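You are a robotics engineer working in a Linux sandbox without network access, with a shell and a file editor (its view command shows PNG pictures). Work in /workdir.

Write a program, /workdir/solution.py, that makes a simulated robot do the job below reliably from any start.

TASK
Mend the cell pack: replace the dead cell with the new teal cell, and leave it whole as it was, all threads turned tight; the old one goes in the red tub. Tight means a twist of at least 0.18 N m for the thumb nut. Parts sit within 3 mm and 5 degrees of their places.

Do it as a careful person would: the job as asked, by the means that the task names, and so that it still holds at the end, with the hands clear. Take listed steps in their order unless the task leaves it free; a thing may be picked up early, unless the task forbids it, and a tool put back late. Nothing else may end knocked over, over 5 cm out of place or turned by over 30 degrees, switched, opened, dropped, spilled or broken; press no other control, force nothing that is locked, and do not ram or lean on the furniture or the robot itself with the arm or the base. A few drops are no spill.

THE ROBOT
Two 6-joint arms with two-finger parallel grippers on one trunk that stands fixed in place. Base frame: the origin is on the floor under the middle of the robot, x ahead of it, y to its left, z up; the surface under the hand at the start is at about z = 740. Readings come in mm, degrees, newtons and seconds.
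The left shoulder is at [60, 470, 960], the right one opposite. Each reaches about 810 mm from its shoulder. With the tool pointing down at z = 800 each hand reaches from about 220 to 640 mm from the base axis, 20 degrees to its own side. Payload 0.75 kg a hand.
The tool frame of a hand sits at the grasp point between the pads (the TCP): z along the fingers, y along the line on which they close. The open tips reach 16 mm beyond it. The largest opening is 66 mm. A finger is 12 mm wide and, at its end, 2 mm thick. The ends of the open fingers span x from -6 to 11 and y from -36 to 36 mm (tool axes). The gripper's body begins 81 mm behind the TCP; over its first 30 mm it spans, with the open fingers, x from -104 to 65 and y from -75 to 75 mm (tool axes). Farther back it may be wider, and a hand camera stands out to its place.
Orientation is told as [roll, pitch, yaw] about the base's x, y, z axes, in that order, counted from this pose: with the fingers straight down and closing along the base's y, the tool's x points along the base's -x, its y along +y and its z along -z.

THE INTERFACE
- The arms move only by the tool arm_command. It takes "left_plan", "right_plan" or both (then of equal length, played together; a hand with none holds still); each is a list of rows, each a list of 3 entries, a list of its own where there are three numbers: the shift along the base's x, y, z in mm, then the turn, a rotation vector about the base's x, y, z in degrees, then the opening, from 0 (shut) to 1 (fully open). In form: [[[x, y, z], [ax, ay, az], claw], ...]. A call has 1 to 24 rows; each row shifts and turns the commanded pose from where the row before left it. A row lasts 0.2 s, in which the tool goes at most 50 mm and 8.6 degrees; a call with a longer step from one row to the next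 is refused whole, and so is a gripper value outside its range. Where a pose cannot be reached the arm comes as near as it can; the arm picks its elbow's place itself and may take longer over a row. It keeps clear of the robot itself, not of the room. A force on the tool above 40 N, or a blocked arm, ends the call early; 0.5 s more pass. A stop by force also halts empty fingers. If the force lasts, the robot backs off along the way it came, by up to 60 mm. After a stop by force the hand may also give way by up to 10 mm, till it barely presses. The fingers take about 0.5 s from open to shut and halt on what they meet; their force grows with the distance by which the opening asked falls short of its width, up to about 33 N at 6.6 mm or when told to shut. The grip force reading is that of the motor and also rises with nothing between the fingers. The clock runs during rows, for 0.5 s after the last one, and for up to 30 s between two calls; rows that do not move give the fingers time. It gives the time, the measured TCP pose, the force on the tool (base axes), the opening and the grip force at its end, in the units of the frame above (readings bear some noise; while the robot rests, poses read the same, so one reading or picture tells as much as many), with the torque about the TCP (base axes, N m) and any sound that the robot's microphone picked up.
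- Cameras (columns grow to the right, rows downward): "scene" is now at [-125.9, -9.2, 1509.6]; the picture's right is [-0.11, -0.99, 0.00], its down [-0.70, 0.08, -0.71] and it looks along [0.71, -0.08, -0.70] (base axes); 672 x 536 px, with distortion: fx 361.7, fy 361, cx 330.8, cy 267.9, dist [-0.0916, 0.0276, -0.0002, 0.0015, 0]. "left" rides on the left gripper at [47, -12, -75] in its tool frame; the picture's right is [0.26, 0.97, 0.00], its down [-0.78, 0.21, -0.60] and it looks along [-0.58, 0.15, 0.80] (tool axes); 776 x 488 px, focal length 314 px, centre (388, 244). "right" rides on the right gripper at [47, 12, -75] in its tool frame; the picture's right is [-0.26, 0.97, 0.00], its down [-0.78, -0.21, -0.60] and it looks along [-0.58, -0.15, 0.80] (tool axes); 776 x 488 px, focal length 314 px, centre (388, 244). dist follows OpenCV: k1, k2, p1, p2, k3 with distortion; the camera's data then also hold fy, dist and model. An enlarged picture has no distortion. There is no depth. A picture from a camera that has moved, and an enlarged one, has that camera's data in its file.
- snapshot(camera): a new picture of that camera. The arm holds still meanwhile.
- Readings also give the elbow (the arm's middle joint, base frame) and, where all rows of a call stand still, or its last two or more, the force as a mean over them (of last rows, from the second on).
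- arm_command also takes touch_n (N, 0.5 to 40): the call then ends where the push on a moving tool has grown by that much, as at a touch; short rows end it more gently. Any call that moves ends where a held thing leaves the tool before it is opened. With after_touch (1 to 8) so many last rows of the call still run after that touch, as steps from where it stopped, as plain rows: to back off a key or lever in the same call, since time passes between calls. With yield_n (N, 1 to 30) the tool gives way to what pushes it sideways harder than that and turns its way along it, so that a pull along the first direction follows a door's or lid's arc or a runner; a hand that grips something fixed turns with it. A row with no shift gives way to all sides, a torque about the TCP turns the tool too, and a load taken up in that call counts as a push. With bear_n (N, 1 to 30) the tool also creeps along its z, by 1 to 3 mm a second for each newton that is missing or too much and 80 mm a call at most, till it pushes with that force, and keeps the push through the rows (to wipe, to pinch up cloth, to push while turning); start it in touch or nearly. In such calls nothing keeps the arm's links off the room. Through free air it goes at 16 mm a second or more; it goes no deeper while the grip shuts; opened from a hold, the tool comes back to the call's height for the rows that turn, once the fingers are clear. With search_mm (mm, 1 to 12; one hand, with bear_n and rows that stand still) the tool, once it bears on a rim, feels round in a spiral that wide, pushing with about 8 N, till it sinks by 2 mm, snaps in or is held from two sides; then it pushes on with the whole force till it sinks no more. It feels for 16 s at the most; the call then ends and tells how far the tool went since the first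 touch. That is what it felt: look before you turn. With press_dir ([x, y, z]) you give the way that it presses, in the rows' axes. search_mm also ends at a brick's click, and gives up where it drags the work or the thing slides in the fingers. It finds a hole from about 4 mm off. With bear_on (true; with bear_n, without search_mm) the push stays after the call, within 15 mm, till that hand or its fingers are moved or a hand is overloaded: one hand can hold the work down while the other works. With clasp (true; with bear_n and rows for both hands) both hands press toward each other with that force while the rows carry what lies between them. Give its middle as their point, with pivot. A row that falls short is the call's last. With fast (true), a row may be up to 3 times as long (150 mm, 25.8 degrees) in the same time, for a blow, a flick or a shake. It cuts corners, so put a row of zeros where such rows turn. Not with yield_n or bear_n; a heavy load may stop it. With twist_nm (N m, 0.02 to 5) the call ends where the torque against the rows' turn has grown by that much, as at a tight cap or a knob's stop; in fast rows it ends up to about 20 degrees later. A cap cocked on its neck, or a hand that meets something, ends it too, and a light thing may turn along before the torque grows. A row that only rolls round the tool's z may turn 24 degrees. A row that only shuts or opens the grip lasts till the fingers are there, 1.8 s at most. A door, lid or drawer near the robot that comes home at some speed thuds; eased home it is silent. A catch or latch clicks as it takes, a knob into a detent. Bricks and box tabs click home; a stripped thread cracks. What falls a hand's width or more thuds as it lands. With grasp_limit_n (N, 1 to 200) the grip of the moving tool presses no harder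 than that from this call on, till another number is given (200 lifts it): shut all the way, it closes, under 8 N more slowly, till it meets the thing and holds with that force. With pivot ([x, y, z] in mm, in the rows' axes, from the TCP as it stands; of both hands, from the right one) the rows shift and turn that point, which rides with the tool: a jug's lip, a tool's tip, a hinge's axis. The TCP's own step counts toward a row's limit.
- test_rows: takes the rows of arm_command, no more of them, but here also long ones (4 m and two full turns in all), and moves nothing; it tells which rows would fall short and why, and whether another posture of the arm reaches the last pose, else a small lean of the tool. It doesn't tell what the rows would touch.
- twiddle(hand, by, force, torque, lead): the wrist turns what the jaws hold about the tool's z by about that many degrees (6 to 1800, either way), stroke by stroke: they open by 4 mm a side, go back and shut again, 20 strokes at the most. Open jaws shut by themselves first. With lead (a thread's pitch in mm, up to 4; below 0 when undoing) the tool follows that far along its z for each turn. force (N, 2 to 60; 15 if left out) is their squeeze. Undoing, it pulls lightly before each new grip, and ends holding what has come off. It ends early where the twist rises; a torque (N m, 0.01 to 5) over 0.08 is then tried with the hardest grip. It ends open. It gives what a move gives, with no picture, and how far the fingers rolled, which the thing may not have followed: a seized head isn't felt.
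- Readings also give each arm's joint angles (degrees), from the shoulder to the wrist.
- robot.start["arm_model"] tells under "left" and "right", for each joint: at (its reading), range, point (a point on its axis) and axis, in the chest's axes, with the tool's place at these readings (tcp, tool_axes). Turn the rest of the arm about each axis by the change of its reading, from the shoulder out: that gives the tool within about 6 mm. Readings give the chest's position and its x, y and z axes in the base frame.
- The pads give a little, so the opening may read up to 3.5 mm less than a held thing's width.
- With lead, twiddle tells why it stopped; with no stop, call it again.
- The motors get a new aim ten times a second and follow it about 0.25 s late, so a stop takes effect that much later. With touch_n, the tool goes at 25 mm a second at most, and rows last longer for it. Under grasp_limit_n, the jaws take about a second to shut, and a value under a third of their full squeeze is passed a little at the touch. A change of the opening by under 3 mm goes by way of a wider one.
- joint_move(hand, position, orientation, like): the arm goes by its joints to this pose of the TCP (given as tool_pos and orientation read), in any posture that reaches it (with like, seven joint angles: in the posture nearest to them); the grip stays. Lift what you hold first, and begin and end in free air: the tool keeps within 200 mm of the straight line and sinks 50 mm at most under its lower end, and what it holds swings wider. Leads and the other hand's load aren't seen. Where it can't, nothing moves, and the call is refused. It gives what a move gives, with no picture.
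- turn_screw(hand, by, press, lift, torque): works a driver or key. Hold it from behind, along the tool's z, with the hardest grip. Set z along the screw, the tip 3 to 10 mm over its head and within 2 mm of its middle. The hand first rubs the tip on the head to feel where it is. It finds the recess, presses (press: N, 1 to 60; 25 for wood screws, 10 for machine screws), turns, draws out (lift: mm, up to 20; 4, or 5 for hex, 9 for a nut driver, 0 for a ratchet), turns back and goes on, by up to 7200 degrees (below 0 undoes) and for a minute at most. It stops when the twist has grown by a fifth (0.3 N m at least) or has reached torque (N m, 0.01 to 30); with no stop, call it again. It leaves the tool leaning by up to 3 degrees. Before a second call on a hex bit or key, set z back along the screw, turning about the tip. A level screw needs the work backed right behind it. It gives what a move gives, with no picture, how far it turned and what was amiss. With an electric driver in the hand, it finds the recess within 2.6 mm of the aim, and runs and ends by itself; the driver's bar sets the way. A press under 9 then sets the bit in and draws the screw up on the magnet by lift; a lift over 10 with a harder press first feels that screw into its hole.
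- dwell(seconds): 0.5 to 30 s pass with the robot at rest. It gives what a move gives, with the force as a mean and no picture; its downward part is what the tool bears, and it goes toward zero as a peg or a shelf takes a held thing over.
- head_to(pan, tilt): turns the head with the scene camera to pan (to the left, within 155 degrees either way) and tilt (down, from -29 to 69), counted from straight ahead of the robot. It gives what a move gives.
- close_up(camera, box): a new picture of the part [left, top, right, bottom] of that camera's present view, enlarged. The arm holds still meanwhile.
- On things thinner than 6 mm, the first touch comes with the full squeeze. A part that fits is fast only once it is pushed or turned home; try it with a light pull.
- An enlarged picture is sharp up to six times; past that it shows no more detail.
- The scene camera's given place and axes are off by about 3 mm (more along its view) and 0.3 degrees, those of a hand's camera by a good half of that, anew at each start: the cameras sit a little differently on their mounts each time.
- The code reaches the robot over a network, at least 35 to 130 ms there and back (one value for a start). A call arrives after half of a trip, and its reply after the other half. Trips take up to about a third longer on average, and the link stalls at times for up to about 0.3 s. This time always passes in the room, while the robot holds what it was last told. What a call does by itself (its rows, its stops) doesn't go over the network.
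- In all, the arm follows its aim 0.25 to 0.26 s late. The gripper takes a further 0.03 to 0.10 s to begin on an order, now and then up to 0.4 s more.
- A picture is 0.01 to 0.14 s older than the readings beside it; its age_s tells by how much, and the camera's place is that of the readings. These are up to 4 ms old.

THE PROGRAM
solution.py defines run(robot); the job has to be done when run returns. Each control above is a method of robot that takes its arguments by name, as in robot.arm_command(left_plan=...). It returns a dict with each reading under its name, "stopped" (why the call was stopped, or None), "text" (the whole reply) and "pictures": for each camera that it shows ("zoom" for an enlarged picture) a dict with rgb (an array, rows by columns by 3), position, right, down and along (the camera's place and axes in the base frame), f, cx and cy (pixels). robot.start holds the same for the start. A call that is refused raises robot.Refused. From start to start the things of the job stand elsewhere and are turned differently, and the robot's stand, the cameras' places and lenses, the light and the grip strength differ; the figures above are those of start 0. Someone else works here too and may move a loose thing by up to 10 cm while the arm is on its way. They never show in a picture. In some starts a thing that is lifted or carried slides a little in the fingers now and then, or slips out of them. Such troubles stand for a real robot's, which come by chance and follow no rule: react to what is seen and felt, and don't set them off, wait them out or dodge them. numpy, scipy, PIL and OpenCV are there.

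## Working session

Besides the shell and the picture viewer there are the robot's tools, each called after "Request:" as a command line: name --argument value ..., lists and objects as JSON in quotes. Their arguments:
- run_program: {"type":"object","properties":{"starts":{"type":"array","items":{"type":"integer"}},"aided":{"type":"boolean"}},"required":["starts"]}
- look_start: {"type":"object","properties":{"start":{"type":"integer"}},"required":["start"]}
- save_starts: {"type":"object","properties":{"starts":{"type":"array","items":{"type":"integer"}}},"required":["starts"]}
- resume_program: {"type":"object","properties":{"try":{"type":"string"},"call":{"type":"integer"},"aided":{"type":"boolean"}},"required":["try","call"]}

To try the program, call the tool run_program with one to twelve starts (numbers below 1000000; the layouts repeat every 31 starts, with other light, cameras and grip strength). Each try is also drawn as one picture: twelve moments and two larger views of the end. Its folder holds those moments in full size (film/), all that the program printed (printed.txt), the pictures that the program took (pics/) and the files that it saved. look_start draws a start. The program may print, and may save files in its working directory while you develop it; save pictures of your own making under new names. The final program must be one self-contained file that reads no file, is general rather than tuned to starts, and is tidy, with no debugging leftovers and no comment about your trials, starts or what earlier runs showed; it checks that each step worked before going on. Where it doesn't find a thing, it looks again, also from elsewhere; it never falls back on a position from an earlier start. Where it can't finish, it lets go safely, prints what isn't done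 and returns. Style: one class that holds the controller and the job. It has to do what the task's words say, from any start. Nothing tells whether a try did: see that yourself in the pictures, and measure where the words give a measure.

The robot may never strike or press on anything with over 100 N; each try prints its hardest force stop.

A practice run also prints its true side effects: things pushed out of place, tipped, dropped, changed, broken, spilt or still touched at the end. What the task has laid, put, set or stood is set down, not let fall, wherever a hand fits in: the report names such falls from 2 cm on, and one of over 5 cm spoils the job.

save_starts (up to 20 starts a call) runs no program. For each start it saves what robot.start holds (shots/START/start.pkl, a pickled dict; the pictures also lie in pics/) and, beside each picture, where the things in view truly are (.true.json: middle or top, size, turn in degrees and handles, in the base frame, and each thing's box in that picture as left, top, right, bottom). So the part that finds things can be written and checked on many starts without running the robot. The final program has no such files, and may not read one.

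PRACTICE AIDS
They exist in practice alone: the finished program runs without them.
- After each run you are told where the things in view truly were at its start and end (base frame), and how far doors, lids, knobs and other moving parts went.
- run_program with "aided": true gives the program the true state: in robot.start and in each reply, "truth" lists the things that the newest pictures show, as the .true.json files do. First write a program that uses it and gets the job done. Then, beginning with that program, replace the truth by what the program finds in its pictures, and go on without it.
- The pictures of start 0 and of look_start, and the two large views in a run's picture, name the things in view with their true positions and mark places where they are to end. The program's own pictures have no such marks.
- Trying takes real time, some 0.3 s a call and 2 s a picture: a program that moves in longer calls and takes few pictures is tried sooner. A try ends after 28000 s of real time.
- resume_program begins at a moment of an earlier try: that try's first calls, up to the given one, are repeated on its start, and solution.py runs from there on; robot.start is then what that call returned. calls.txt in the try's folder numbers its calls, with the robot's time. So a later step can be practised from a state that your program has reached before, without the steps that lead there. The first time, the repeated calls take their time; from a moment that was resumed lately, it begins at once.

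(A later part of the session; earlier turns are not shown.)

```bash
cd /workdir && ls && cat build.sh final.sh && cat exp_full.py && wc -l src/*.py && ls runs | tail -40
```

```text
005_start12.pk
006_start5.pk
__pycache__
ba.py
br
build.sh
chk
e1.py
e10.py
e11.py
e12.py
e13.py
e14.py
e15.py
e16.py
e2.py
e3.py
e4.py
e5.py
e6.py
e7.py
e8.py
e9.py
ed.py
ev
exp.py
exp0.py
exp1.py
exp_curve.py
exp_drop.py
exp_found.py
exp_full.py
exp_loop.py
exp_loop2.py
exp_measure.py
exp_over.py
exp_tight.py
final.sh
final_052.py
fit6.pkl
fv
kin0.py
lg
lib0.py
lib1.py
lq
mask5.npy
mock.py
mont.py
off.py
pics
plot.py
runs
shots
solution.py
src
src_025
src_028
src_035
src_044
src_051
src_052
st
start0
summ.py
summ2.py
t1.py
t10.py
t11.py
t12.py
t13.py
t14.py
t15.py
t2.py
t20.py
t21.py
t22.py
t23.py
t24.py
t25.py
t26.py
t27.py
t28.py
t29.py
t3.py
t30.py
t31.py
t32.py
t33.py
t34.py
t35.py
t36.py
t37.py
t38.py
t39.py
t4.py
t40.py
t41.py
t42.py
t43.py
t5.py
t6.py
t7.py
t8.py
t9.py
tubviews.pk
tw
vis0.py
#!/bin/bash
cd /workdir; cat src/[a-w]_*.py src/x_dev.py exp.py > solution.py; python3 -m py_compile solution.py
#!/bin/bash
cd /workdir; cat src/[a-w]_*.py > solution.py; python3 -m py_compile solution.py; wc -l solution.py
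def _found():
    find=Dev.find
    def g(self,name):
        try: return find(self,name)
        finally:
            k={'new cell':'teal cell','board':'charge board','cover':'pack cover'}.get(name,'thumb nut' if name in NUTS else name); P=inv(self.where('pack'))
            tr=[(apply(P,t['centre']).round().astype(int).tolist(),round(wrap(t['yaw']-heading(self.where('pack')[:3,0]))),round(t.get('tilt') or 0)) for t in self.robot.truth or [] if t['name']==k]
            if self.main: print('  ! FOUND',self.robot.n,name,name in self.things and (self.things[name].on,apply(P@self.where(name),(0,0,5)).round().astype(int).tolist(),round(heading((P@self.where(name))[:3,0])),round(tilt(self.where(name)))),'true',[t for t in tr if k!='teal cell' or abs(t[0][2]-45)>2 or abs(t[0][1])>3])
    Dev.find=g
_found()
RESUME=None
def experiment(m): job(m)
   123 src/a_geom.py
   157 src/b_models.py
   257 src/c_vision.py
   248 src/d_state.py
   178 src/d_then_find.py
   199 src/e_move.py
   127 src/f_plan.py
   282 src/g_handle.py
   264 src/h_job.py
   108 src/x_dev.py
  1943 total
054_start1029
054_start1030
054_start1031
054_start1038
054_start1041
054_start1044
054_start1052
055_start1028
056_start1038
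057_start262573
057_start367293
057_start541520
057_start635843
057_start665426
057_start704451
057_start754674
057_start756590
057_start810842
057_start857903
057_start940000
057_start960450
058_start118079
058_start162410
058_start256079
058_start32563
058_start380760
058_start476082
058_start55798
058_start662335
058_start791322
058_start856730
058_start918241
058_start961358
059_start476082
060_start500
060_start501
060_start502
060_start503
060_start504
060_start505
```

```bash
cd /workdir && diff -r src_052 src | head -200
```

```text
diff -r src_052/b_models.py src/b_models.py
132c132
<     "cover": kind(cover_shape(), [((178, 105, 53), (0, 0, 5), 210, 40)], 33, 7.5),
---
>     "cover": kind(cover_shape(), [((178, 105, 53), (0, 0, 5), 210, 40)], 33, 7.5, falls=[(180, 0, 0)]),
diff -r src_052/d_then_find.py src/d_then_find.py
65c65,70
<         """Whether a part is seen at, or a little above, its place on the pack."""
---
>         """Whether a part is seen at or above its place on the pack; a long one may hang cocked on the studs."""
>         def attempt(offset, least=np.inf):
>             self.note(name, "pack", self.places[name] @ offset, [0.5, 0.5, 2, 0.5, 0.5, 0.5])
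>             result = self.learn(view, name, self.tracer(view, name), least, stray)
>             return result.merit * result.share, result.share >= least
> 
71,72c76,78
<         self.note(name, "pack", self.places[name], [0.5, 0.5, 2, 0.5, 0.5, 0.5])
<         return self.see(view, name, 0.7, [6, 6, 8, 4, 4, 4] if name in LONG else [1, 1, 8, 1, 3, 1])
---
>         stray = [6, 6, 8, 6, 4, 4] if name in LONG else [1, 1, 8, 1, 3, 1]
>         cocked = [pose((0, roll / 12, 14), (roll, 0, 0)) for roll in range(-30, 31, 15) if name in LONG]
>         return attempt(max([pose()] + cocked, key=attempt), 0.7)[1]
diff -r src_052/g_handle.py src/g_handle.py
131,132c131,132
<         """Pass the board, held face down, to the other hand, which rolls it over by its end and gives it back."""
<         name, helper = "board", HANDS[hand == "left"]
---
>         """Pass a long part, held face down, to the other hand, which rolls it over by its end and gives it back."""
>         name, helper = self.held(hand), HANDS[hand == "left"]
188c188
<         if name == "board" and tilt(inv(self.where(name)) @ self.where(hand)) < 60:
---
>         if name in LONG and tilt(inv(self.where(name)) @ self.where(hand)) < 60:
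diff -r src_052/x_dev.py src/x_dev.py
61a62,65
>     def recover(self, mishap):
>         w = '>'.join(f.name for f in _tb.extract_tb(mishap.__traceback__) if f.name not in ('g', 'persist'))
>         import sys; print('  ! AT', self.robot.n, w); print(self.robot.n, mishap, w, file=_cur['out'])
>         return Mender.recover(self, mishap)
91c95
<     import sys; out=sys.stdout; sys.stdout=open('log.txt','w',buffering=1)
---
>     import sys; out=_cur['out']=sys.stdout; sys.stdout=open('log.txt','w',buffering=1)
```

```bash
cd /workdir && cp exp_full.py exp.py && ./build.sh && cat t43.py && time python3 t43.py
```

```text
import pickle,json,glob,sys,numpy as np
from PIL import Image
exec(open('solution.py').read())
import os; os.makedirs('/tmp/t43',exist_ok=True); os.chdir('/tmp/t43')
n=int([l for l in open('/workdir/runs/059_start476082/log.txt') if l.startswith('MARK 6 ')][0].split()[-3])
m=Dev.__new__(Dev); m.__dict__.update(pickle.load(open('/workdir/runs/059_start476082/state_%d.pkl'%n,'rb'))); m.robot=SimpleNamespace(n=0,truth=None)
f='/workdir/runs/058_start476082/pics/210_left'
p=json.load(open(f+'.json')); p['rgb']=np.array(Image.open(f+'.png').convert('RGB'))
a=m.arms['left']; goal=m.camera_pose(p)@inv(a.mount); q=m.posture('left',goal)[0]
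for _ in range(20):
    T,R=m.chain('left',q); q=q+np.linalg.solve(R,gap(goal,T))
a.angles=q; m.reading['left_opening']=66; m.loosen(('left','drift'),DRIFT); m.loosen('pack',[3,3,0,0,0,1])
m.look_at=lambda *a: Mender.make_view(m,'left',p)
print(m.is_on_pack('cover'),m.off_place('cover'))
  fit 0 left pack 133 0.56  [ 1.5  3.2 -0.2 -0.1  0.  -1.1]
  fit 0 left cover 42 0.31  [ 0.1  0.6  5.5 -0.   0.  -0. ]
  fit 0 left cover 407 0.96  [-0.2  0.2  1.3  0.2  0.   0. ]
  fit 0 left cover 408 0.96 WIDE [ -0.1  -0.2   0.5 -14.1  -0.   -0. ]
  fit 0 left cover 54 0.36 WIDE [-0.1 -5.4  1.  -4.4  0.5  0.4]
  fit 0 left cover 31 0.28 WIDE [-0.9  5.5 -1.9 -0.7  2.9  0.5]
  fit 0 left cover 23 0.24 WIDE [-0.6  4.5 -6.2 -0.6  2.7 -0.2]
  fit 0 left cover 408 0.96 WIDE [ -0.1  -0.2   0.5 -14.1  -0.   -0. ]
True [ -0.1   -1.36  14.59 -29.11  -0.04  -0.01]
real	0m5.994s
user	0m5.936s
sys	0m0.491s
```

```bash
cd /workdir && cat src/a_geom.py src/b_models.py
```

```text
"""Mend the cell pack: swap its dead cell for the new one and screw it shut again.

The arms' readings are degrees off, so all fine work goes by sight: the outlines of simple
solid models are fitted to the pictures, and one Kalman filter holds the errors of both arms
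and all cameras together with the poses of the parts.
Lengths are in mm and angles in degrees; a pose is a 4 x 4 matrix.
"""
import contextlib
import itertools
from types import SimpleNamespace

import cv2
import numpy as np
from numpy.linalg import inv, norm
from scipy.spatial import cKDTree
from scipy.spatial.transform import Rotation

TABLE = 740.0
HANDS = ("left", "right")
JOINTS = [0, 1, 3, 4, 5, 6]                              # the readings that belong to real joints
SLACK = np.array([0.18, 0.15, 0.48, 0.12, 0.2, 0.2])     # by so much a joint trails its command
SCATTER = np.array([0.1, 0.15, 0.2, 0.12, 0.15, 0.15])   # and by so much it stops at random
REBASED = [4, 4, 4, 0.7, 0.7, 1.5]                       # how roughly the aim is known after a stop
DRIFT = np.array([0.3, 0.3, 0.3, 0.1, 0.1, 0.1])         # what the calibration leaves unexplained
FIT_FLOOR = [0.1, 0.1, 0.1, 0.05, 0.05, 0.05]            # no fit is trusted further than this
NUDGED = [7, 7, 0, 0, 0, 4]                              # so far a thing may be pushed on the table
SLIPPED = [5, 5, 3, 6, 6, 4]                             # and so far it may slide in the fingers
SPAN = 66.0                                              # the jaws' largest opening
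WIDE, NARROW = 22, 10                                    # their gape beyond a thing, with and without room
TIP = 16.0                                               # the fingertips, beyond the TCP
PAD = 2.6                                                # the fingers' middle, along the tool's x
WRIST = 200.0                                            # the wrist, behind the TCP
STRETCH = 592.0                                          # the wrist stays so near to the shoulder
HANDY = 535.0                                            # fine work is done within this reach
CEILING = TABLE + 135                                    # hands and loads travel above this
MAP = np.mgrid[100:900:4, -900:900:4, TABLE:TABLE + 1].reshape(3, -1).T
MAP_SHAPE, MAP_STEP = (200, 450), 4


class Mishap(Exception):
    """A step has gone wrong and may be tried again, once the thing that is lost (if any) has been found."""

    def __init__(self, what, lost=None):
        super().__init__(what)
        self.lost = lost


# ---------------------------------------------------------------- poses

def pose(shift=(0, 0, 0), turn=(0, 0, 0)):
    """The pose with this shift and this rotation vector."""
    result = np.eye(4)
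    result[:3, :3] = cv2.Rodrigues(np.radians(np.asarray(turn, float)))[0]
    result[:3, 3] = shift
    return result


def nudge(six):
    return pose(six[:3], six[3:])


def yawed(angle, shift=(0, 0, 0)):
    return pose(shift, (0, 0, angle))


def gap(to, start):
    """The shift and the rotation vector that lead from one pose to another, in outer axes."""
    turn = Rotation.from_matrix(to[:3, :3] @ start[:3, :3].T).as_rotvec(degrees=True)
    return np.concatenate([to[:3, 3] - start[:3, 3], turn])


def own_gap(to, start):
    """The same in the axes of the starting pose."""
    return gap(inv(start) @ to, np.eye(4))


def apply(frame, points):
    return np.asarray(points, float) @ frame[:3, :3].T + frame[:3, 3]


def raised(frame, height):
    return pose((0, 0, height)) @ frame


def heading(vector):
    return np.degrees(np.arctan2(vector[1], vector[0]))


def tilt(frame):
    return np.degrees(np.arccos(np.clip(frame[2, 2], -1, 1)))


def on_table(frame):
    """The nearest pose that stands level on the table."""
    return yawed(heading(frame[:3, 0]), (*frame[:2, 3], TABLE))


def tool_at(point, yaw, lean=0):
    """The tool pointing down at a point, its fingers leaning toward the heading `yaw`."""
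    return yawed(yaw, point) @ pose(turn=(0, 180 - lean, 0))


def aloft(tool, load):
    """The tool raised till its fingertips and its load (points in its frame) clear all things."""
    return raised(tool, max(CEILING - apply(tool, np.r_[[(0, 0, TIP)], load])[:, 2].min(), 0))


def excess(value, free, unit):
    """A cost that grows as a value goes beyond what is free."""
    return (np.maximum(value - free, 0) / unit) ** 2


def cheapest(options, extra):
    """Of (cost, option) pairs, the least sum of cost and extra(option), with its option."""
    best, choice = np.inf, None
    for cost, option in sorted(options, key=lambda pair: pair[0]):
        if cost > 0.8 * best:
            break
        cost += extra(option)
        if cost < best:
            best, choice = cost, option
    return best, choice


# ---------------------------------------------------------------- the parts' shapes
# A solid is a row: round or not, lowest corner, highest corner, colour. A part's origin is the
# middle of its underside; the pack's x runs along the cells and its label lies toward -y.

COLOUR = dict(table=(165, 155, 135), plate=(88, 90, 102), tray=(58, 58, 64), label=(185, 160, 40),
              black=(42, 42, 44), steel=(135, 135, 135), teal=(30, 125, 120), brown=(85, 50, 30),
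              white=(175, 170, 162), brass=(140, 105, 35), blue=(40, 52, 95), orange=(190, 95, 35),
              slot=(115, 60, 30), nut=(50, 50, 54), hole=(15, 15, 15), red=(140, 50, 48),
              wall=(95, 32, 28), stud=(95, 95, 100), vague=(0, 0, 0))
POSTS = (-96.0, 96.0)
SOCKETS = (-65.0, -39.0, -13.0, 13.0, 39.0, 65.0)
STUD_TOP, SPACER_TOP = 108.0, 62.0
THREAD = 6.4     # a nut comes free when it has risen so far
STROKE = 0.91    # it rises so far in one stroke of the wrist
TIGHT = 0.24     # and is done up with this twist, in N m


def block(colour, half_x, half_y, low, high, x=0.0, y=0.0):
    return (0, x - half_x, y - half_y, low, x + half_x, y + half_y, high) + COLOUR[colour]


def drum(colour, radius, low, high, x=0.0):
    return (1, x - radius, -radius, low, x + radius, radius, high) + COLOUR[colour]


def base_shape():
    solids = [block("vague", 117, 41, 0, 5), block("plate", 115.8, 40, 5, 8.4),
              block("plate", 115.1, 39.3, 5, 9.1), block("tray", 84.8, 15.5, 9.1, 13.1),
              block("label", 42, 7.65, 9.1, 9.2, y=-28.85)]
    for x in POSTS:
        solids += [drum("vague", 7, 9.1, 52, x), drum("white", 8, 52, 78, x), drum("vague", 4, 78, 78.05, x),
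                   block("white", 6, 4.5, 52.5, 62, 0.86 * x),
                   drum("stud", 2.95, 78, 105, x), drum("vague", 3, 105, STUD_TOP, x)]
    for x in SOCKETS:
        solids += [drum("black", 12.3, 13.1, 25.1, x), drum("white", 13.6, 52.5, 62, x),
                   drum("vague", 10, 62, 62.05, x)]
    return np.array(solids)


def cell_shape(colour, x=0.0):
    return np.array([drum(colour, 9, 0, 62.9, x), drum(colour, 8.1, 1, 64.1, x), drum("table", 8.3, -0.05, 0, x),
                     drum("white", 6.45, 64.1, 64.2, x), drum("vague", 5.2, 64.2, 65, x)])


def row_shape(sockets):
    return np.concatenate([cell_shape("teal", x) for x in sockets])


def board_shape():
    return np.array([drum("brass", 7.9, 0, 10, x) for x in POSTS]
                    + [drum("vague", 3.8, -0.05, 10.05, x) for x in POSTS]
                    + [block("blue", 87, 14, 2.8, 4.3), block("brass", 87, 7, 0, 2.8), block("vague", 90, 6.9, 1, 2.9)]
                    + [block("steel", 6.3, 7, 4.3, 9.8, x, -8) for x in (22, 52)])


def cover_shape():
    return np.array([drum("orange", 10.8, 0, 9, x) for x in POSTS]
                    + [block("orange", 87.3, 17, 0.9, 7.75), block("orange", 86.5, 16.2, 0.1, 8.55)]
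                    + [block("slot", 1.5, 10, 8.55, 8.6, 9 * i) for i in range(-7, 8)])


def nut_shape():
    return np.array([drum("nut", 6, 0, 4), drum("nut", 12.7, 4, 14.4), drum("hole", 3.15, 14.4, 14.45)])


def tub_shape():
    solids = [block("red", 61, 51, 0, 4)]
    for side, (colour, low, high) in itertools.product((-1, 1), (("wall", 0, 33.8), ("red", 33.8, 33.9))):
        solids += [block(colour, 62, 2, low, high, y=50 * side), block(colour, 2, 52, low, high, 60 * side)]
    return np.array(solids)


def cloud(solids, step=4):
    """Points that fill the solids."""
    points = []
    for solid in np.asarray(solids):
        low, high = solid[1:4], solid[4:7]
        sides = [np.linspace(a, b, int((b - a) / step) + 2) for a, b in zip(low, high)]
        grid = np.stack(np.meshgrid(*sides), -1).reshape(-1, 3)
        inside = norm(grid[:, :2] - (low + high)[:2] / 2, axis=1) < (high - low)[0] / 2 + 1
        points.append(grid[inside] if solid[0] else grid)
    return np.concatenate(points)


def kind(solids, patches, girth=0.0, pinch=0.0, step=180, falls=()):
    """A kind of thing: the patches that give it away (colour, middle, length, width), its width in the jaws,
    which close at a height and at every step round it, and the turns with which it may lie after a fall."""
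    points = cloud(solids)
    rests = [pose()] + [pose(turn=turn) for turn in falls]
    return SimpleNamespace(solids=solids, points=points, patches=patches, girth=girth, pinch=pinch, step=step,
                           rests=[raised(rest, -apply(rest, points)[:, 2].min()) for rest in rests])


def grips(name, leans=(0,), step=None):
    """The tool's poses, in a thing's frame, that grip it with the fingers leaning by these angles."""
    pinch = KINDS[name].pinch
    slope = -1 / 8 if "cell" in name else 1 / 30
    return [tool_at((0, 0, pinch + slope * abs(lean)), yaw, lean) @ pose((-1.5 * ("cell" in name), 0, -10))
            for lean in leans for yaw in range(0, 360, step or KINDS[name].step)]


def off_middle(hold):
    """How far from a thing's upright axis the fingers pinch it."""
    return norm(apply(hold, (0, 0, 10))[:2])


def any_grips(name, lean):
    """The same, with the grips that take a long part off its middle or from below."""
    shifts = [pose((x, 0, 0)) @ face for x in (0, -37, 37, -74, 74) for face in (pose(), FACE_DOWN)]
    return [shift @ grip for shift in (shifts if name in LONG else shifts[:1]) for grip in grips(name, [lean])]


def cell_kind(colour, look):
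    return kind(cell_shape(colour), [(look, (0, 0, 32), 72, 19)], 16.5, 58, 15, [(0, 90, 0)])


END_FOR_END = pose((0, 0, 64), (180, 0, 0))
FACE_DOWN = pose((0, 0, 10), (180, 0, 0))
LONG = ("cover", "board")
NUTS = ("first nut", "second nut")
ROUND = NUTS + ("new cell", "dead cell")
KINDS = {
    "pack": kind(base_shape(), [((178, 105, 53), (0, 0, 95), 195, 40), ((148, 130, 52), (0, -29, 9), 84, 15)],
                 33, 91),
    "tub": kind(tub_shape(), [((125, 50, 45), (0, 0, 18), 140, 125)]),
    "new cell": cell_kind("teal", (42, 100, 92)),
    "dead cell": cell_kind("brown", (85, 58, 40)),
    "board": kind(board_shape(), [((42, 52, 85), (0, 0, 4), 174, 28), ((165, 152, 72), (0, 0, 0), 206, 16),
                                  ((235, 238, 150), (0, 0, 0), 206, 16)],
                  27.3, 4.5, falls=[(180, 0, 0)]),
    "cover": kind(cover_shape(), [((178, 105, 53), (0, 0, 5), 210, 40)], 33, 7.5, falls=[(180, 0, 0)]),
    **dict.fromkeys(NUTS, kind(nut_shape(), [((46, 46, 48), (0, 0, 8), 35, 26)], 24, 9, 30))}

# A finger, with y counted from its gripping edge: its straight outlines, and two hulls round it.
FINGER_LINES = np.array([[(7.97, 2.95, 14), (13.25, 14.4, -12)], [(-2.81, 0.1, 14), (-18.69, 4.57, -30)],
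                         [(6.5, -0.04, 16), (-1, -0.08, 16)]])
FINGER_HULLS = [np.array([(7.6, 0, 16), (7.6, 2.1, 16), (-2.1, 0, 16), (19, 5.5, -38.5), (18.6, 26, -38.5),
                          (-33, 8.5, -70), (-33, 24, -70), (20, 7, -70), (20, 24, -70)]),
                np.array([(x, y, z) for y in (6, 24.5)
                          for x, z in ((19, -38.5), (26.5, -45), (29, -51), (27, -57), (21, -62))])]

FINGER = np.concatenate([np.linspace(a, b, 8) for hull in FINGER_HULLS for a, b in zip(hull, np.roll(hull, 3, 0))])
PALM = np.r_[cloud([block("black", 67, 75, -81, -81, -37)], 8)[::2],
             cloud([block("black", 67, 75, -111, -96, -37), block("black", 16, 30, -100, -68, 52),
                    block("black", 35, 40, -WRIST, -111)], 16)]
JOINT = cloud([drum("black", 40, -35, 35)], 20)


def on_fingers(points, opening):
    """Points of a finger, in the tool's frame, for either finger."""
    return [(points + (0, opening / 2, 0)) * (1, side, 1) for side in (-1, 1)]


def fingers_at(tool, opening):
    return apply(tool, np.concatenate(on_fingers(FINGER, opening)))
```

```bash
cd /workdir && cat src/d_state.py src/d_then_find.py
```

```text
class Mender:
    """The controller and the job."""

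    def __init__(self, robot):
        self.robot = robot
        self.reading = robot.start
        self.state, self.doubt, self.slots = np.zeros(0), np.zeros((0, 0)), {}
        self.things = {}
        self.arms = {}
        self.head = None                    # the head camera's latest whole picture
        self.ground = self.unseen = None    # where the table is free, and where it lies hidden
        self.clutter = None                 # what else may stand on it
        self.reserved = {}                  # the places kept free for the long parts
        self.home = None                    # where the pack was found
        self.main = None                    # the hand that works on the pack
        self.places = {"board": pose((0, 0, 78)), "cover": pose((0, 0, 88)),
                       **{nut: pose((x, 0, 97)) for nut, x in zip(NUTS, POSTS)}}
        self.forget("scene", [4, 4, 6, 0.35, 0.35, 0.35])
        for hand in HANDS:
            self.add_arm(hand)

    # ------------------------------------------------------------ what is known

    def forget(self, key, spread):
        """Make a part of the filter's state unknown to within this spread, adding it if it is new."""
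        if key not in self.slots:
            self.slots[key] = np.arange(len(spread)) + len(self.state)
            self.state = np.pad(self.state, (0, len(spread)))
            self.doubt = np.pad(self.doubt, (0, len(spread)))
        slot = self.slots[key]
        self.state[slot] = self.doubt[slot] = self.doubt[:, slot] = 0
        self.loosen(key, spread)

    def covariance(self, key, spread):
        """A thing's spread is given in the base's axes."""
        axes = np.kron(np.eye(2), self.where(key)[:3, :3]) if key in self.things else np.eye(len(spread))
        return axes.T * np.square(spread) @ axes

    def loosen(self, key, spread):
        """Grow less sure of a part of the state."""
        self.doubt[np.ix_(self.slots[key], self.slots[key])] += self.covariance(key, spread)

    def add_arm(self, hand):
        start = self.robot.start
        model = start["arm_model"][hand]
        chest = pose(start["chest position"])
        chest[:3, :3] = np.array(start["chest axes"]).T
        tool = pose(model["tcp"])
        tool[:3, :3] = Rotation.from_matrix(np.array(model["tool_axes"]).T).as_matrix()
        axes = np.array(model["axis"])[JOINTS] @ chest[:3, :3].T
        zero = np.array(model["at"])[JOINTS]
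        self.arms[hand] = arm = SimpleNamespace(
            axes=axes / norm(axes, axis=1, keepdims=True), points=apply(chest, np.array(model["point"])[JOINTS]),
            shoulder=apply(chest, model["point"][1]), limits=np.array(model["range"])[JOINTS],
            zero=zero, tool=chest @ tool, angles=zero, aim=zero, offset=np.zeros(6), claw=1.0,
            unsure=np.diag(np.square([0.5] * 6 + REBASED)),
            sense=-np.sign(axes[0, 2]), sent=raised(tool_at(start[hand + "_tool_pos"], 0), 10),
            mount=inv(self.read_tool(hand)) @ self.camera_pose(start["pictures"][hand]))
        self.forget((hand, "joints"), [2, 1.5, 2, 4, 3, 3])
        self.forget((hand, "sag"), [0.5, 0.5, 0.3, 0.3])
        self.forget((hand, "stand"), [1, 1, 1.5, 0.2, 0.2, 0.01])
        self.forget((hand, "mount"), [2, 2, 2, 0.2, 0.2, 0.2])
        self.forget((hand, "drift"), DRIFT)
        # The joints' errors turn the hand by degrees, but shift it by millimetres only.
        rates = self.rates(lambda: self.where(hand))[:3]
        shared = self.doubt @ rates.T
        self.doubt -= shared @ inv(rates @ shared + 36 * np.eye(3)) @ shared.T

    def read_tool(self, hand):
        tool = pose(self.reading[hand + "_tool_pos"])
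        tool[:3, :3] = Rotation.from_euler("xyz", self.reading[hand + "_orientation"], degrees=True).as_matrix()
        return tool @ pose(turn=(0, 180, 0))

    @staticmethod
    def camera_pose(picture):
        camera = pose(picture["position"])
        axes = np.array([picture["right"], picture["down"], picture["along"]]).T
        camera[:3, :3] = Rotation.from_matrix(axes).as_matrix()
        return camera

    def chain(self, hand, angles):
        """The tool's pose by the robot's own model, and its rates for each joint."""
        arm = self.arms[hand]
        link, axes, points = np.eye(4), [], []
        for axis, point, angle in zip(arm.axes, arm.points, angles - arm.zero):
            axes.append(link[:3, :3] @ axis)
            points.append(apply(link, point))
            joint = pose(turn=axis * angle)
            joint[:3, 3] = point - joint[:3, :3] @ point
            link = link @ joint
        tool, axes = link @ arm.tool, np.array(axes)
        return tool, np.hstack([np.radians(np.cross(axes, tool[:3, 3] - points)), axes]).T

    def true_tool(self, hand, angles):
        """Where the tool truly is at these readings, and its rates for each joint."""
        errors = {key: self.state[self.slots[hand, key]] for key in ("joints", "sag", "stand", "drift")}
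        levers = np.degrees(self.chain(hand, angles)[1][2, 1:5]) / (400, 400, 200, 200)
        tool, rates = self.chain(hand, angles + errors["joints"] + np.r_[0, errors["sag"] * levers, 0])
        shoulder = self.arms[hand].shoulder
        return pose(shoulder) @ nudge(errors["stand"]) @ pose(-shoulder) @ tool @ nudge(errors["drift"]), rates

    def where(self, name):
        """The pose of a hand or a thing."""
        if name is None:
            return np.eye(4)
        if name in HANDS:
            return self.true_tool(name, self.arms[name].angles)[0]
        thing = self.things[name]
        return self.where(thing.on) @ thing.pose @ nudge(self.state[self.slots[name]])

    def note(self, name, on, place, spread, solids=None):
        """Record that a thing is on the table (None), on the pack or in a hand, at a pose relative to it."""
        self.things[name] = SimpleNamespace(on=on, pose=place, solids=KINDS[name].solids if solids is None else solids)
        self.forget(name, spread)

    def hand_over(self, name, to, spread):
        self.note(name, to, inv(self.where(to)) @ self.where(name), spread)

    def held(self, hand):
        return next((name for name, thing in self.things.items() if thing.on == hand), None)

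    def off_place(self, name):
        """How far a part is from its place on the pack."""
        return own_gap(self.where(name), self.where("pack") @ self.places[name])

    def rates(self, measure):
        """How a pose changes, in its own axes, with each number of the state."""
        back, rates = inv(measure()), np.zeros((6, len(self.state)))
        for i in range(len(self.state)):
            self.state[i] += 1e-3
            change = back @ measure()
            self.state[i] -= 1e-3
            rates[:3, i] = change[:3, 3] * 1e3
            rates[3:, i] = np.degrees([change[2, 1], change[0, 2], change[1, 0]]) * 1e3
        return rates

    # ------------------------------------------------------------ looking

    def look(self, camera, box=None):
        """A picture, made ready for fitting."""
        if box is None:
            picture = self.robot.snapshot(camera=camera)["pictures"][camera]
        else:
            picture = self.robot.close_up(camera=camera, box=[int(side) for side in box])["pictures"]["zoom"]
        return self.make_view(camera, picture)

    def zoom(self, point, width):
        """An enlarged picture from the head, so many mm wide at this point."""
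        way = point - self.head["position"]
        if way @ self.head["along"] < 0.83 * norm(way):
            self.turn_head(heading(way), 50)
        head = self.head
        ahead = apply(inv(self.camera_pose(head)), point)
        lens = np.array([[head["f"], 0, head["cx"]], [0, head.get("fy", head["f"]), head["cy"]], [0, 0, 1]])
        bend = np.array(head.get("dist", [0] * 5), float)
        spot = cv2.projectPoints(ahead[None], np.zeros(3), np.zeros(3), lens, bend)[0][0, 0]
        size = np.array(head["rgb"].shape[1::-1])
        half = size / 2 * np.clip(head["f"] * width / norm(ahead) / size[0], 1 / 6, 1)
        spot = np.clip(spot, half, size - half)
        return self.look("scene", np.r_[spot - half, spot + half])

    def turn_head(self, pan, down):
        self.take(self.robot.head_to(pan=float(pan), tilt=float(down)))
        self.head = self.robot.snapshot(camera="scene")["pictures"]["scene"]
        self.loosen("scene", [1, 1, 1, 0.1, 0.1, 0.1])

    def make_view(self, camera, picture):
        view = SimpleNamespace(camera=camera, given=self.camera_pose(picture), f=picture["f"],
                               centre=np.array([picture["cx"], picture["cy"]]) - 0.5,
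                               smooth=cv2.GaussianBlur(np.asarray(picture["rgb"], np.float32), (0, 0), 0.8))
        if "dist" in picture:
            lens = np.array([[view.f, 0, view.centre[0]], [0, picture["fy"], view.centre[1]], [0, 0, 1]])
            ideal = np.array([[view.f, 0, view.centre[0]], [0, view.f, view.centre[1]], [0, 0, 1]])
            view.smooth = cv2.undistort(view.smooth, lens, np.array(picture["dist"], float), None, ideal)
        shapes = []
        for hand in HANDS:
            tool, opening = self.where(hand), self.reading[hand + "_opening"]
            shapes += [apply(tool, finger) for hull in FINGER_HULLS for finger in on_fingers(hull, opening)]
            if hand != camera:
                forearm = np.r_[apply(tool, (0, 0, -WRIST)) + JOINT, self.reading[hand + "_elbow"] + JOINT]
                shapes += [apply(tool, PALM), forearm]
        view.hidden = silhouette(view, [apply(inv(self.eye(view)), shape) for shape in shapes], 6)
        return view

    def eye(self, view):
        """The true pose of the camera that has just taken this view."""
        if view.camera == "scene":
            return view.given @ nudge(self.state[self.slots["scene"]])
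        hand = view.camera
        return self.where(hand) @ nudge(self.state[self.slots[hand, "mount"]]) @ self.arms[hand].mount

    def learn(self, view, name, trace, least, stray=None):
        """Fit an outline; if at least this share of it matches, the state takes the result in.

        `stray` is the spread by which the thing may have been moved unnoticed.
        """
        def measure():
            return inv(self.eye(view)) @ self.where(name)

        rates = self.rates(measure)
        floor = np.diag(np.square(FIT_FLOOR))
        doubts = [rates @ self.doubt @ rates.T + floor]
        doubts += [doubts[0] + self.covariance(name, stray)] if stray else []
        result = fit(view, measure(), doubts, trace) or SimpleNamespace(merit=0, share=0)
        if result.share < least:
            return result
        if result.doubt is not doubts[0]:
            self.loosen(name, stray)
        shared, doubt = self.doubt @ rates.T, result.doubt
        gain, kept = shared @ inv(doubt), floor @ inv(doubt) @ own_gap(result.frame, measure())
        for _ in range(3):
            self.state += shared @ np.linalg.solve(doubt - 0.99 * floor, own_gap(result.frame, measure()) - kept)
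        self.doubt -= gain @ (doubt - inv(inv(doubt) + result.knowledge)) @ gain.T
        self.doubt = (self.doubt + self.doubt.T) / 2
        return result

    def tracer(self, view, name):
        """A function that gives the outline of a thing, with all that is on it, for a pose and spacing."""
        back, eye = inv(self.where(name)), inv(self.eye(view))
        own, others = [], []
        for other, thing in self.things.items():
            if name in (other, thing.on):
                own.append((back @ self.where(other), thing.solids))
            else:
                others.append((eye @ self.where(other), thing.solids))
        return lambda frame, spacing: outline(view, frame, own, others, spacing)

    def see(self, view, name, least=0.5, stray=None):
        """Whether the thing shows near where it is expected; what is known of it is brought up to date."""
        return self.learn(view, name, self.tracer(view, name), least, stray).share >= least

    def see_fingers(self, view):
        """Learn from the fingers' outlines how the camera sits on the hand."""
        opening = self.reading[view.camera + "_opening"]
        lines = np.concatenate(on_fingers(FINGER_LINES, opening))
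        insides = np.repeat(on_fingers(np.array([PAD, 3, 0]), opening), 20 * len(FINGER_LINES), 0)
        points = np.concatenate([np.linspace(a, b, 20) for a, b in lines])
        directions = np.repeat(lines[:, 1] - lines[:, 0], 20, 0)
        keys = colour_key(np.array([COLOUR["black"]]), np.array([COLOUR["steel"]])).repeat(len(points), 0)

        def trace(frame, _):
            normals = across(view, frame, points, directions)
            outward = pixels(view, apply(frame, points)) - pixels(view, apply(frame, insides))
            normals *= np.sign((normals * outward).sum(1, keepdims=True))
            return SimpleNamespace(points=points, normals=normals, keys=keys)

        self.learn(view, view.camera, trace, 0.7)

    # ------------------------------------------------------------ finding

    def covered(self, view, names, margin):
        """Where these things cover the picture."""
        frames = {name: inv(self.eye(view)) @ self.where(name) for name in names}
        return silhouette(view, [apply(frame, cloud([solid], 4 if solid[0] else 300))
                                 for name, frame in frames.items() for solid in self.things[name].solids], margin)

    def guesses(self, view, name):
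        """For each patch of a thing's colour and size, the poses that it may have; the likeliest first."""
        eye, found = self.eye(view), []
        lookalikes = {"pack", "good cells", *NUTS} - {name} if name in ROUND else ()
        unexplained = ~self.covered(view, lookalikes, 2)
        for rank, (colour, middle, length, width) in enumerate(KINDS[name].patches):
            for spots in blobs(coloured(view, colour) & unexplained):
                rays, poses, misfit = sight_lines(view, spots) @ eye[:3, :3].T, [], np.inf
                for rest in KINDS[name].rests:
                    at = apply(rest, middle)
                    flat = eye[:2, 3] + rays[:, :2] * (TABLE + at[2] - eye[2, 3]) / np.minimum(rays[:, 2:], -0.01)
                    centre, sides, angle = cv2.minAreaRect(flat.astype(np.float32))
                    angle += 90 * (sides[1] > sides[0])
                    turns = (0, 90) if name == "tub" else (0, 180)
                    poses += [yawed(angle + turn, centre + (TABLE,)) @ pose(-at * (1, 1, 0)) @ rest for turn in turns]
                    misfit = norm(np.log((np.sort(sides) + 1) / (width, length)))
                if misfit < 0.75 and 200 < poses[0][0, 3] < 850:
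                    found.append((misfit + 0.5 * rank, poses))
        return [poses for _, poses in sorted(found, key=lambda guess: guess[0])]

    def recognise(self, view, name, poses, before):
        """Whether a thing shows near one of these poses, from two sides once a hand is calibrated.

        Of poses that fit alike, it is taken to have the one that is level and turned as it was before.
        """
        slant = 3 if name in LONG else 1
        spread = [7, 7, 0.01, 0.01, 0.01, 5] if name in ("pack", "tub") else [7, 7, 4, slant, slant, 5]
        liking = [1 + 0.4 * abs(place[2, 2]) + 0.1 * place[:, 0] @ before[:, 0] for place in poses]
        merits, shares = np.zeros((2, len(poses)))
        if view.camera == "scene":
            view = self.zoom(poses[0][:3, 3] + (0, 0, 30), 330)
        for side in range(2 if self.main else 1):
            view = self.look_at(self.main, poses[0][:3, 3], 60) if side else view
            for i, place in enumerate(poses):
                self.note(name, None, place, spread)
                result = self.learn(view, name, self.tracer(view, name), np.inf)
                merits[i], shares[i] = merits[i] + result.merit * result.share, result.share
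            if shares.max() < 0.55:
                return False
        self.note(name, None, poses[np.argmax(merits * liking)], spread)
        return self.see(view, name, 0.55)

    def search(self, name, point):
        """Pictures to seek a thing in: of the point where a small one was, from the head, from the hands."""
        if self.main and name in ROUND:
            yield self.look_at(self.main, point)
        for pan, width in ((10, 1150), (0, 700), (32, 700), (-25, 1150)):
            self.make_way()
            self.turn_head(pan, 50)
            yield self.zoom(apply(self.camera_pose(self.head), (0, 0, 1000)), width)
        for hand, bearing in itertools.product(HANDS, (20, 45, 0, 65)):
            shoulder = self.arms[hand].shoulder
            yield self.look_at(hand, apply(yawed(-bearing * np.sign(shoulder[1]), shoulder), (520, 0, 0)))

    def is_on_pack(self, name):
        """Whether a part is seen at or above its place on the pack; a long one may hang cocked on the studs."""
        def attempt(offset, least=np.inf):
            self.note(name, "pack", self.places[name] @ offset, [0.5, 0.5, 2, 0.5, 0.5, 0.5])
            result = self.learn(view, name, self.tracer(view, name), least, stray)
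            return result.merit * result.share, result.share >= least

        if norm(self.off_place(name)[:2]) > (90 if name in LONG else 40):
            return False
        self.note(name, None, pose(), [1] * 6)
        view = self.look_at(self.main, apply(self.where("pack"), self.places[name][:3, 3]))
        self.see(view, "pack", stray=NUDGED)
        stray = [6, 6, 8, 6, 4, 4] if name in LONG else [1, 1, 8, 1, 3, 1]
        cocked = [pose((0, roll / 12, 14), (roll, 0, 0)) for roll in range(-30, 31, 15) if name in LONG]
        return attempt(max([pose()] + cocked, key=attempt), 0.7)[1]

    def tub_is_filled(self):
        """Whether something yellower than the tub shows within its rim, to the head or else to the hand."""
        def shows(view):
            if not self.see(view, "tub", stray=NUDGED):
                return False
            rim = apply(inv(self.eye(view)) @ self.where("tub"), cloud([block("red", 57, 47, 34, 34)], 300))
            _, green, blue = np.log(cv2.GaussianBlur(view.smooth, (0, 0), 2)[silhouette(view, [rim], 0)] + 10).T
            return np.mean(green - blue > np.median(green - blue) + 0.18) > 0.01

        self.make_way()
        point = self.where("tub")[:3, 3]
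        return shows(self.zoom(point, 330)) or shows(self.look_at(self.main, point))

    def find(self, name):
        """Find a thing where it belongs, or else search the table for it."""
        before = self.where(name) if self.main else np.zeros((4, 4))
        if name == "dead cell" and self.tub_is_filled():
            del self.things[name]
        elif not (name in self.places and self.is_on_pack(name)
                  or any(self.recognise(view, name, poses, before) for view in self.search(name, before[:3, 3])
                         for poses in self.guesses(view, name)[:4])):
            raise RuntimeError("the %s is nowhere to be seen" % name)

    def on_map(self, view, image, height=0):
        """What a picture has at each square of the map, so far above the table."""
        ahead = apply(inv(self.eye(view)), MAP + (0, 0, height))
        seen, values = in_sight(view, ahead), np.zeros((len(MAP),) + image.shape[2:], image.dtype)
        values[seen] = image[tuple(pixels(view, ahead[seen]).round().astype(int).T[::-1])]
        return values

    def bare_table(self, view):
        """Where a picture shows bare table or known things, where it shows known things, and where it is even."""
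        logs = np.log(view.smooth + 10)
        even = morph(logs.mean(2), cv2.MORPH_GRADIENT, 1) < 0.07
        known = self.covered(view, self.things, 6)
        around = (norm(MAP - self.where("pack")[:3, 3], axis=1) < 170) & self.on_map(view, even & ~known)
        tones = cv2.GaussianBlur(logs - np.median(self.on_map(view, logs)[around], 0), (0, 0), 1)
        bare = even & (norm(tones - tones.mean(2, keepdims=True), axis=2) < 0.065) & (tones.mean(2) > -0.6)
        return larger(morph(~larger(~(bare | known), 90), cv2.MORPH_OPEN, 2), 3000), known, even

    def map_table(self):
        """Map from the head where the table is free or hidden, and how high all else on it can be."""
        view = self.zoom(self.where("pack")[:3, 3], 1200)
        bare, known, even = self.bare_table(view)
        self.ground = self.on_map(view, bare)
        self.unseen = self.on_map(view, known) & (self.obstacles().query(MAP, distance_upper_bound=15)[0] > 14)
        level = bare | larger(morph(~larger(~even, 90), cv2.MORPH_OPEN, 10), 5000)
        standing, points = np.ones(len(MAP), bool), []
        for height in range(0, 260, 10):
            standing &= self.on_map(view, ~level, height)
            points.append(MAP[standing] + (0, 0, height))
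        self.clutter = cKDTree(np.concatenate(points))

    def map_hidden(self, view):
        bare, known, _ = self.bare_table(view)
        self.unseen &= ~self.on_map(view, bare & ~known)

    def tealness(self, view):
        """For each socket, the evidence that its cell is teal."""
        eye = inv(self.eye(view))
        bodies = [(eye @ self.where(name), thing.solids) for name, thing in self.things.items()]
        scores = []
        for x in SOCKETS:
            axis = apply(eye @ self.where("pack"), np.linspace((x, 0, 0), (x, 0, 78), 80))
            depth, colour = cast(bodies, axis)
            hits = apply(inv(eye @ self.where("pack")), axis * np.minimum(depth, 2)[:, None])
            shows = in_sight(view, axis) & (colour == COLOUR["teal"]).all(1) & (np.abs(hits[:, 0] - x) < 10)
            red, green, _ = np.log(sample(view.smooth, pixels(view, axis)) + 10).T
            scores.append(list((green - red)[shows]))
        return scores

    def confirm(self, view, name):
        """Bring the place of a thing up to date, and give how far it was off. The head looks if this view fails."""
        before, stray, least = self.where(name), NUDGED, 0.5
        if self.things[name].on == "pack":
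            self.confirm(view, "pack")
            stray, least = [1, 1, 4, 1, 2, 0], 0.4
        else:
            self.loosen(name, [1, 1, 0, 0, 0, 0.5])
        seen = self.see(view, name, least, stray) or self.see(self.zoom(before[:3, 3], 400), name, least, stray)
        shift = norm(gap(self.where(name), before)[:3])
        if not seen or shift > 18 and self.things[name].on is None:
            raise Mishap("the %s is not where it was" % name, name)
        return shift

    def check_grip(self, view, name):
        """Measure how a thing now sits in the fingers; whether it was seen there."""
        self.loosen(name, [1, 1, 1, 2, 2, 2])
        return self.see(view, name, 0.45, SLIPPED)

    def check_poles(self, view, name):
        """Make sure of the end taken for a lying cell's top: only the plus end has a teal shoulder."""
        cell = inv(self.eye(view)) @ self.where(name)
        shoulder = [apply(cell @ yawed(heading(inv(cell)[:3, 3]) + side * angle), (7.5, 0, 64))
                    for side in (-1, 1) for angle in range(95, 126, 5)]
        red, green, _ = np.log(sample(view.smooth, pixels(view, np.array(shoulder))) + 10).T
        if np.mean(green - red) < 0.25:
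            self.note(name, None, self.where(name) @ END_FOR_END, [1] * 6)
            raise Mishap("the %s lies the other way round" % name)
```

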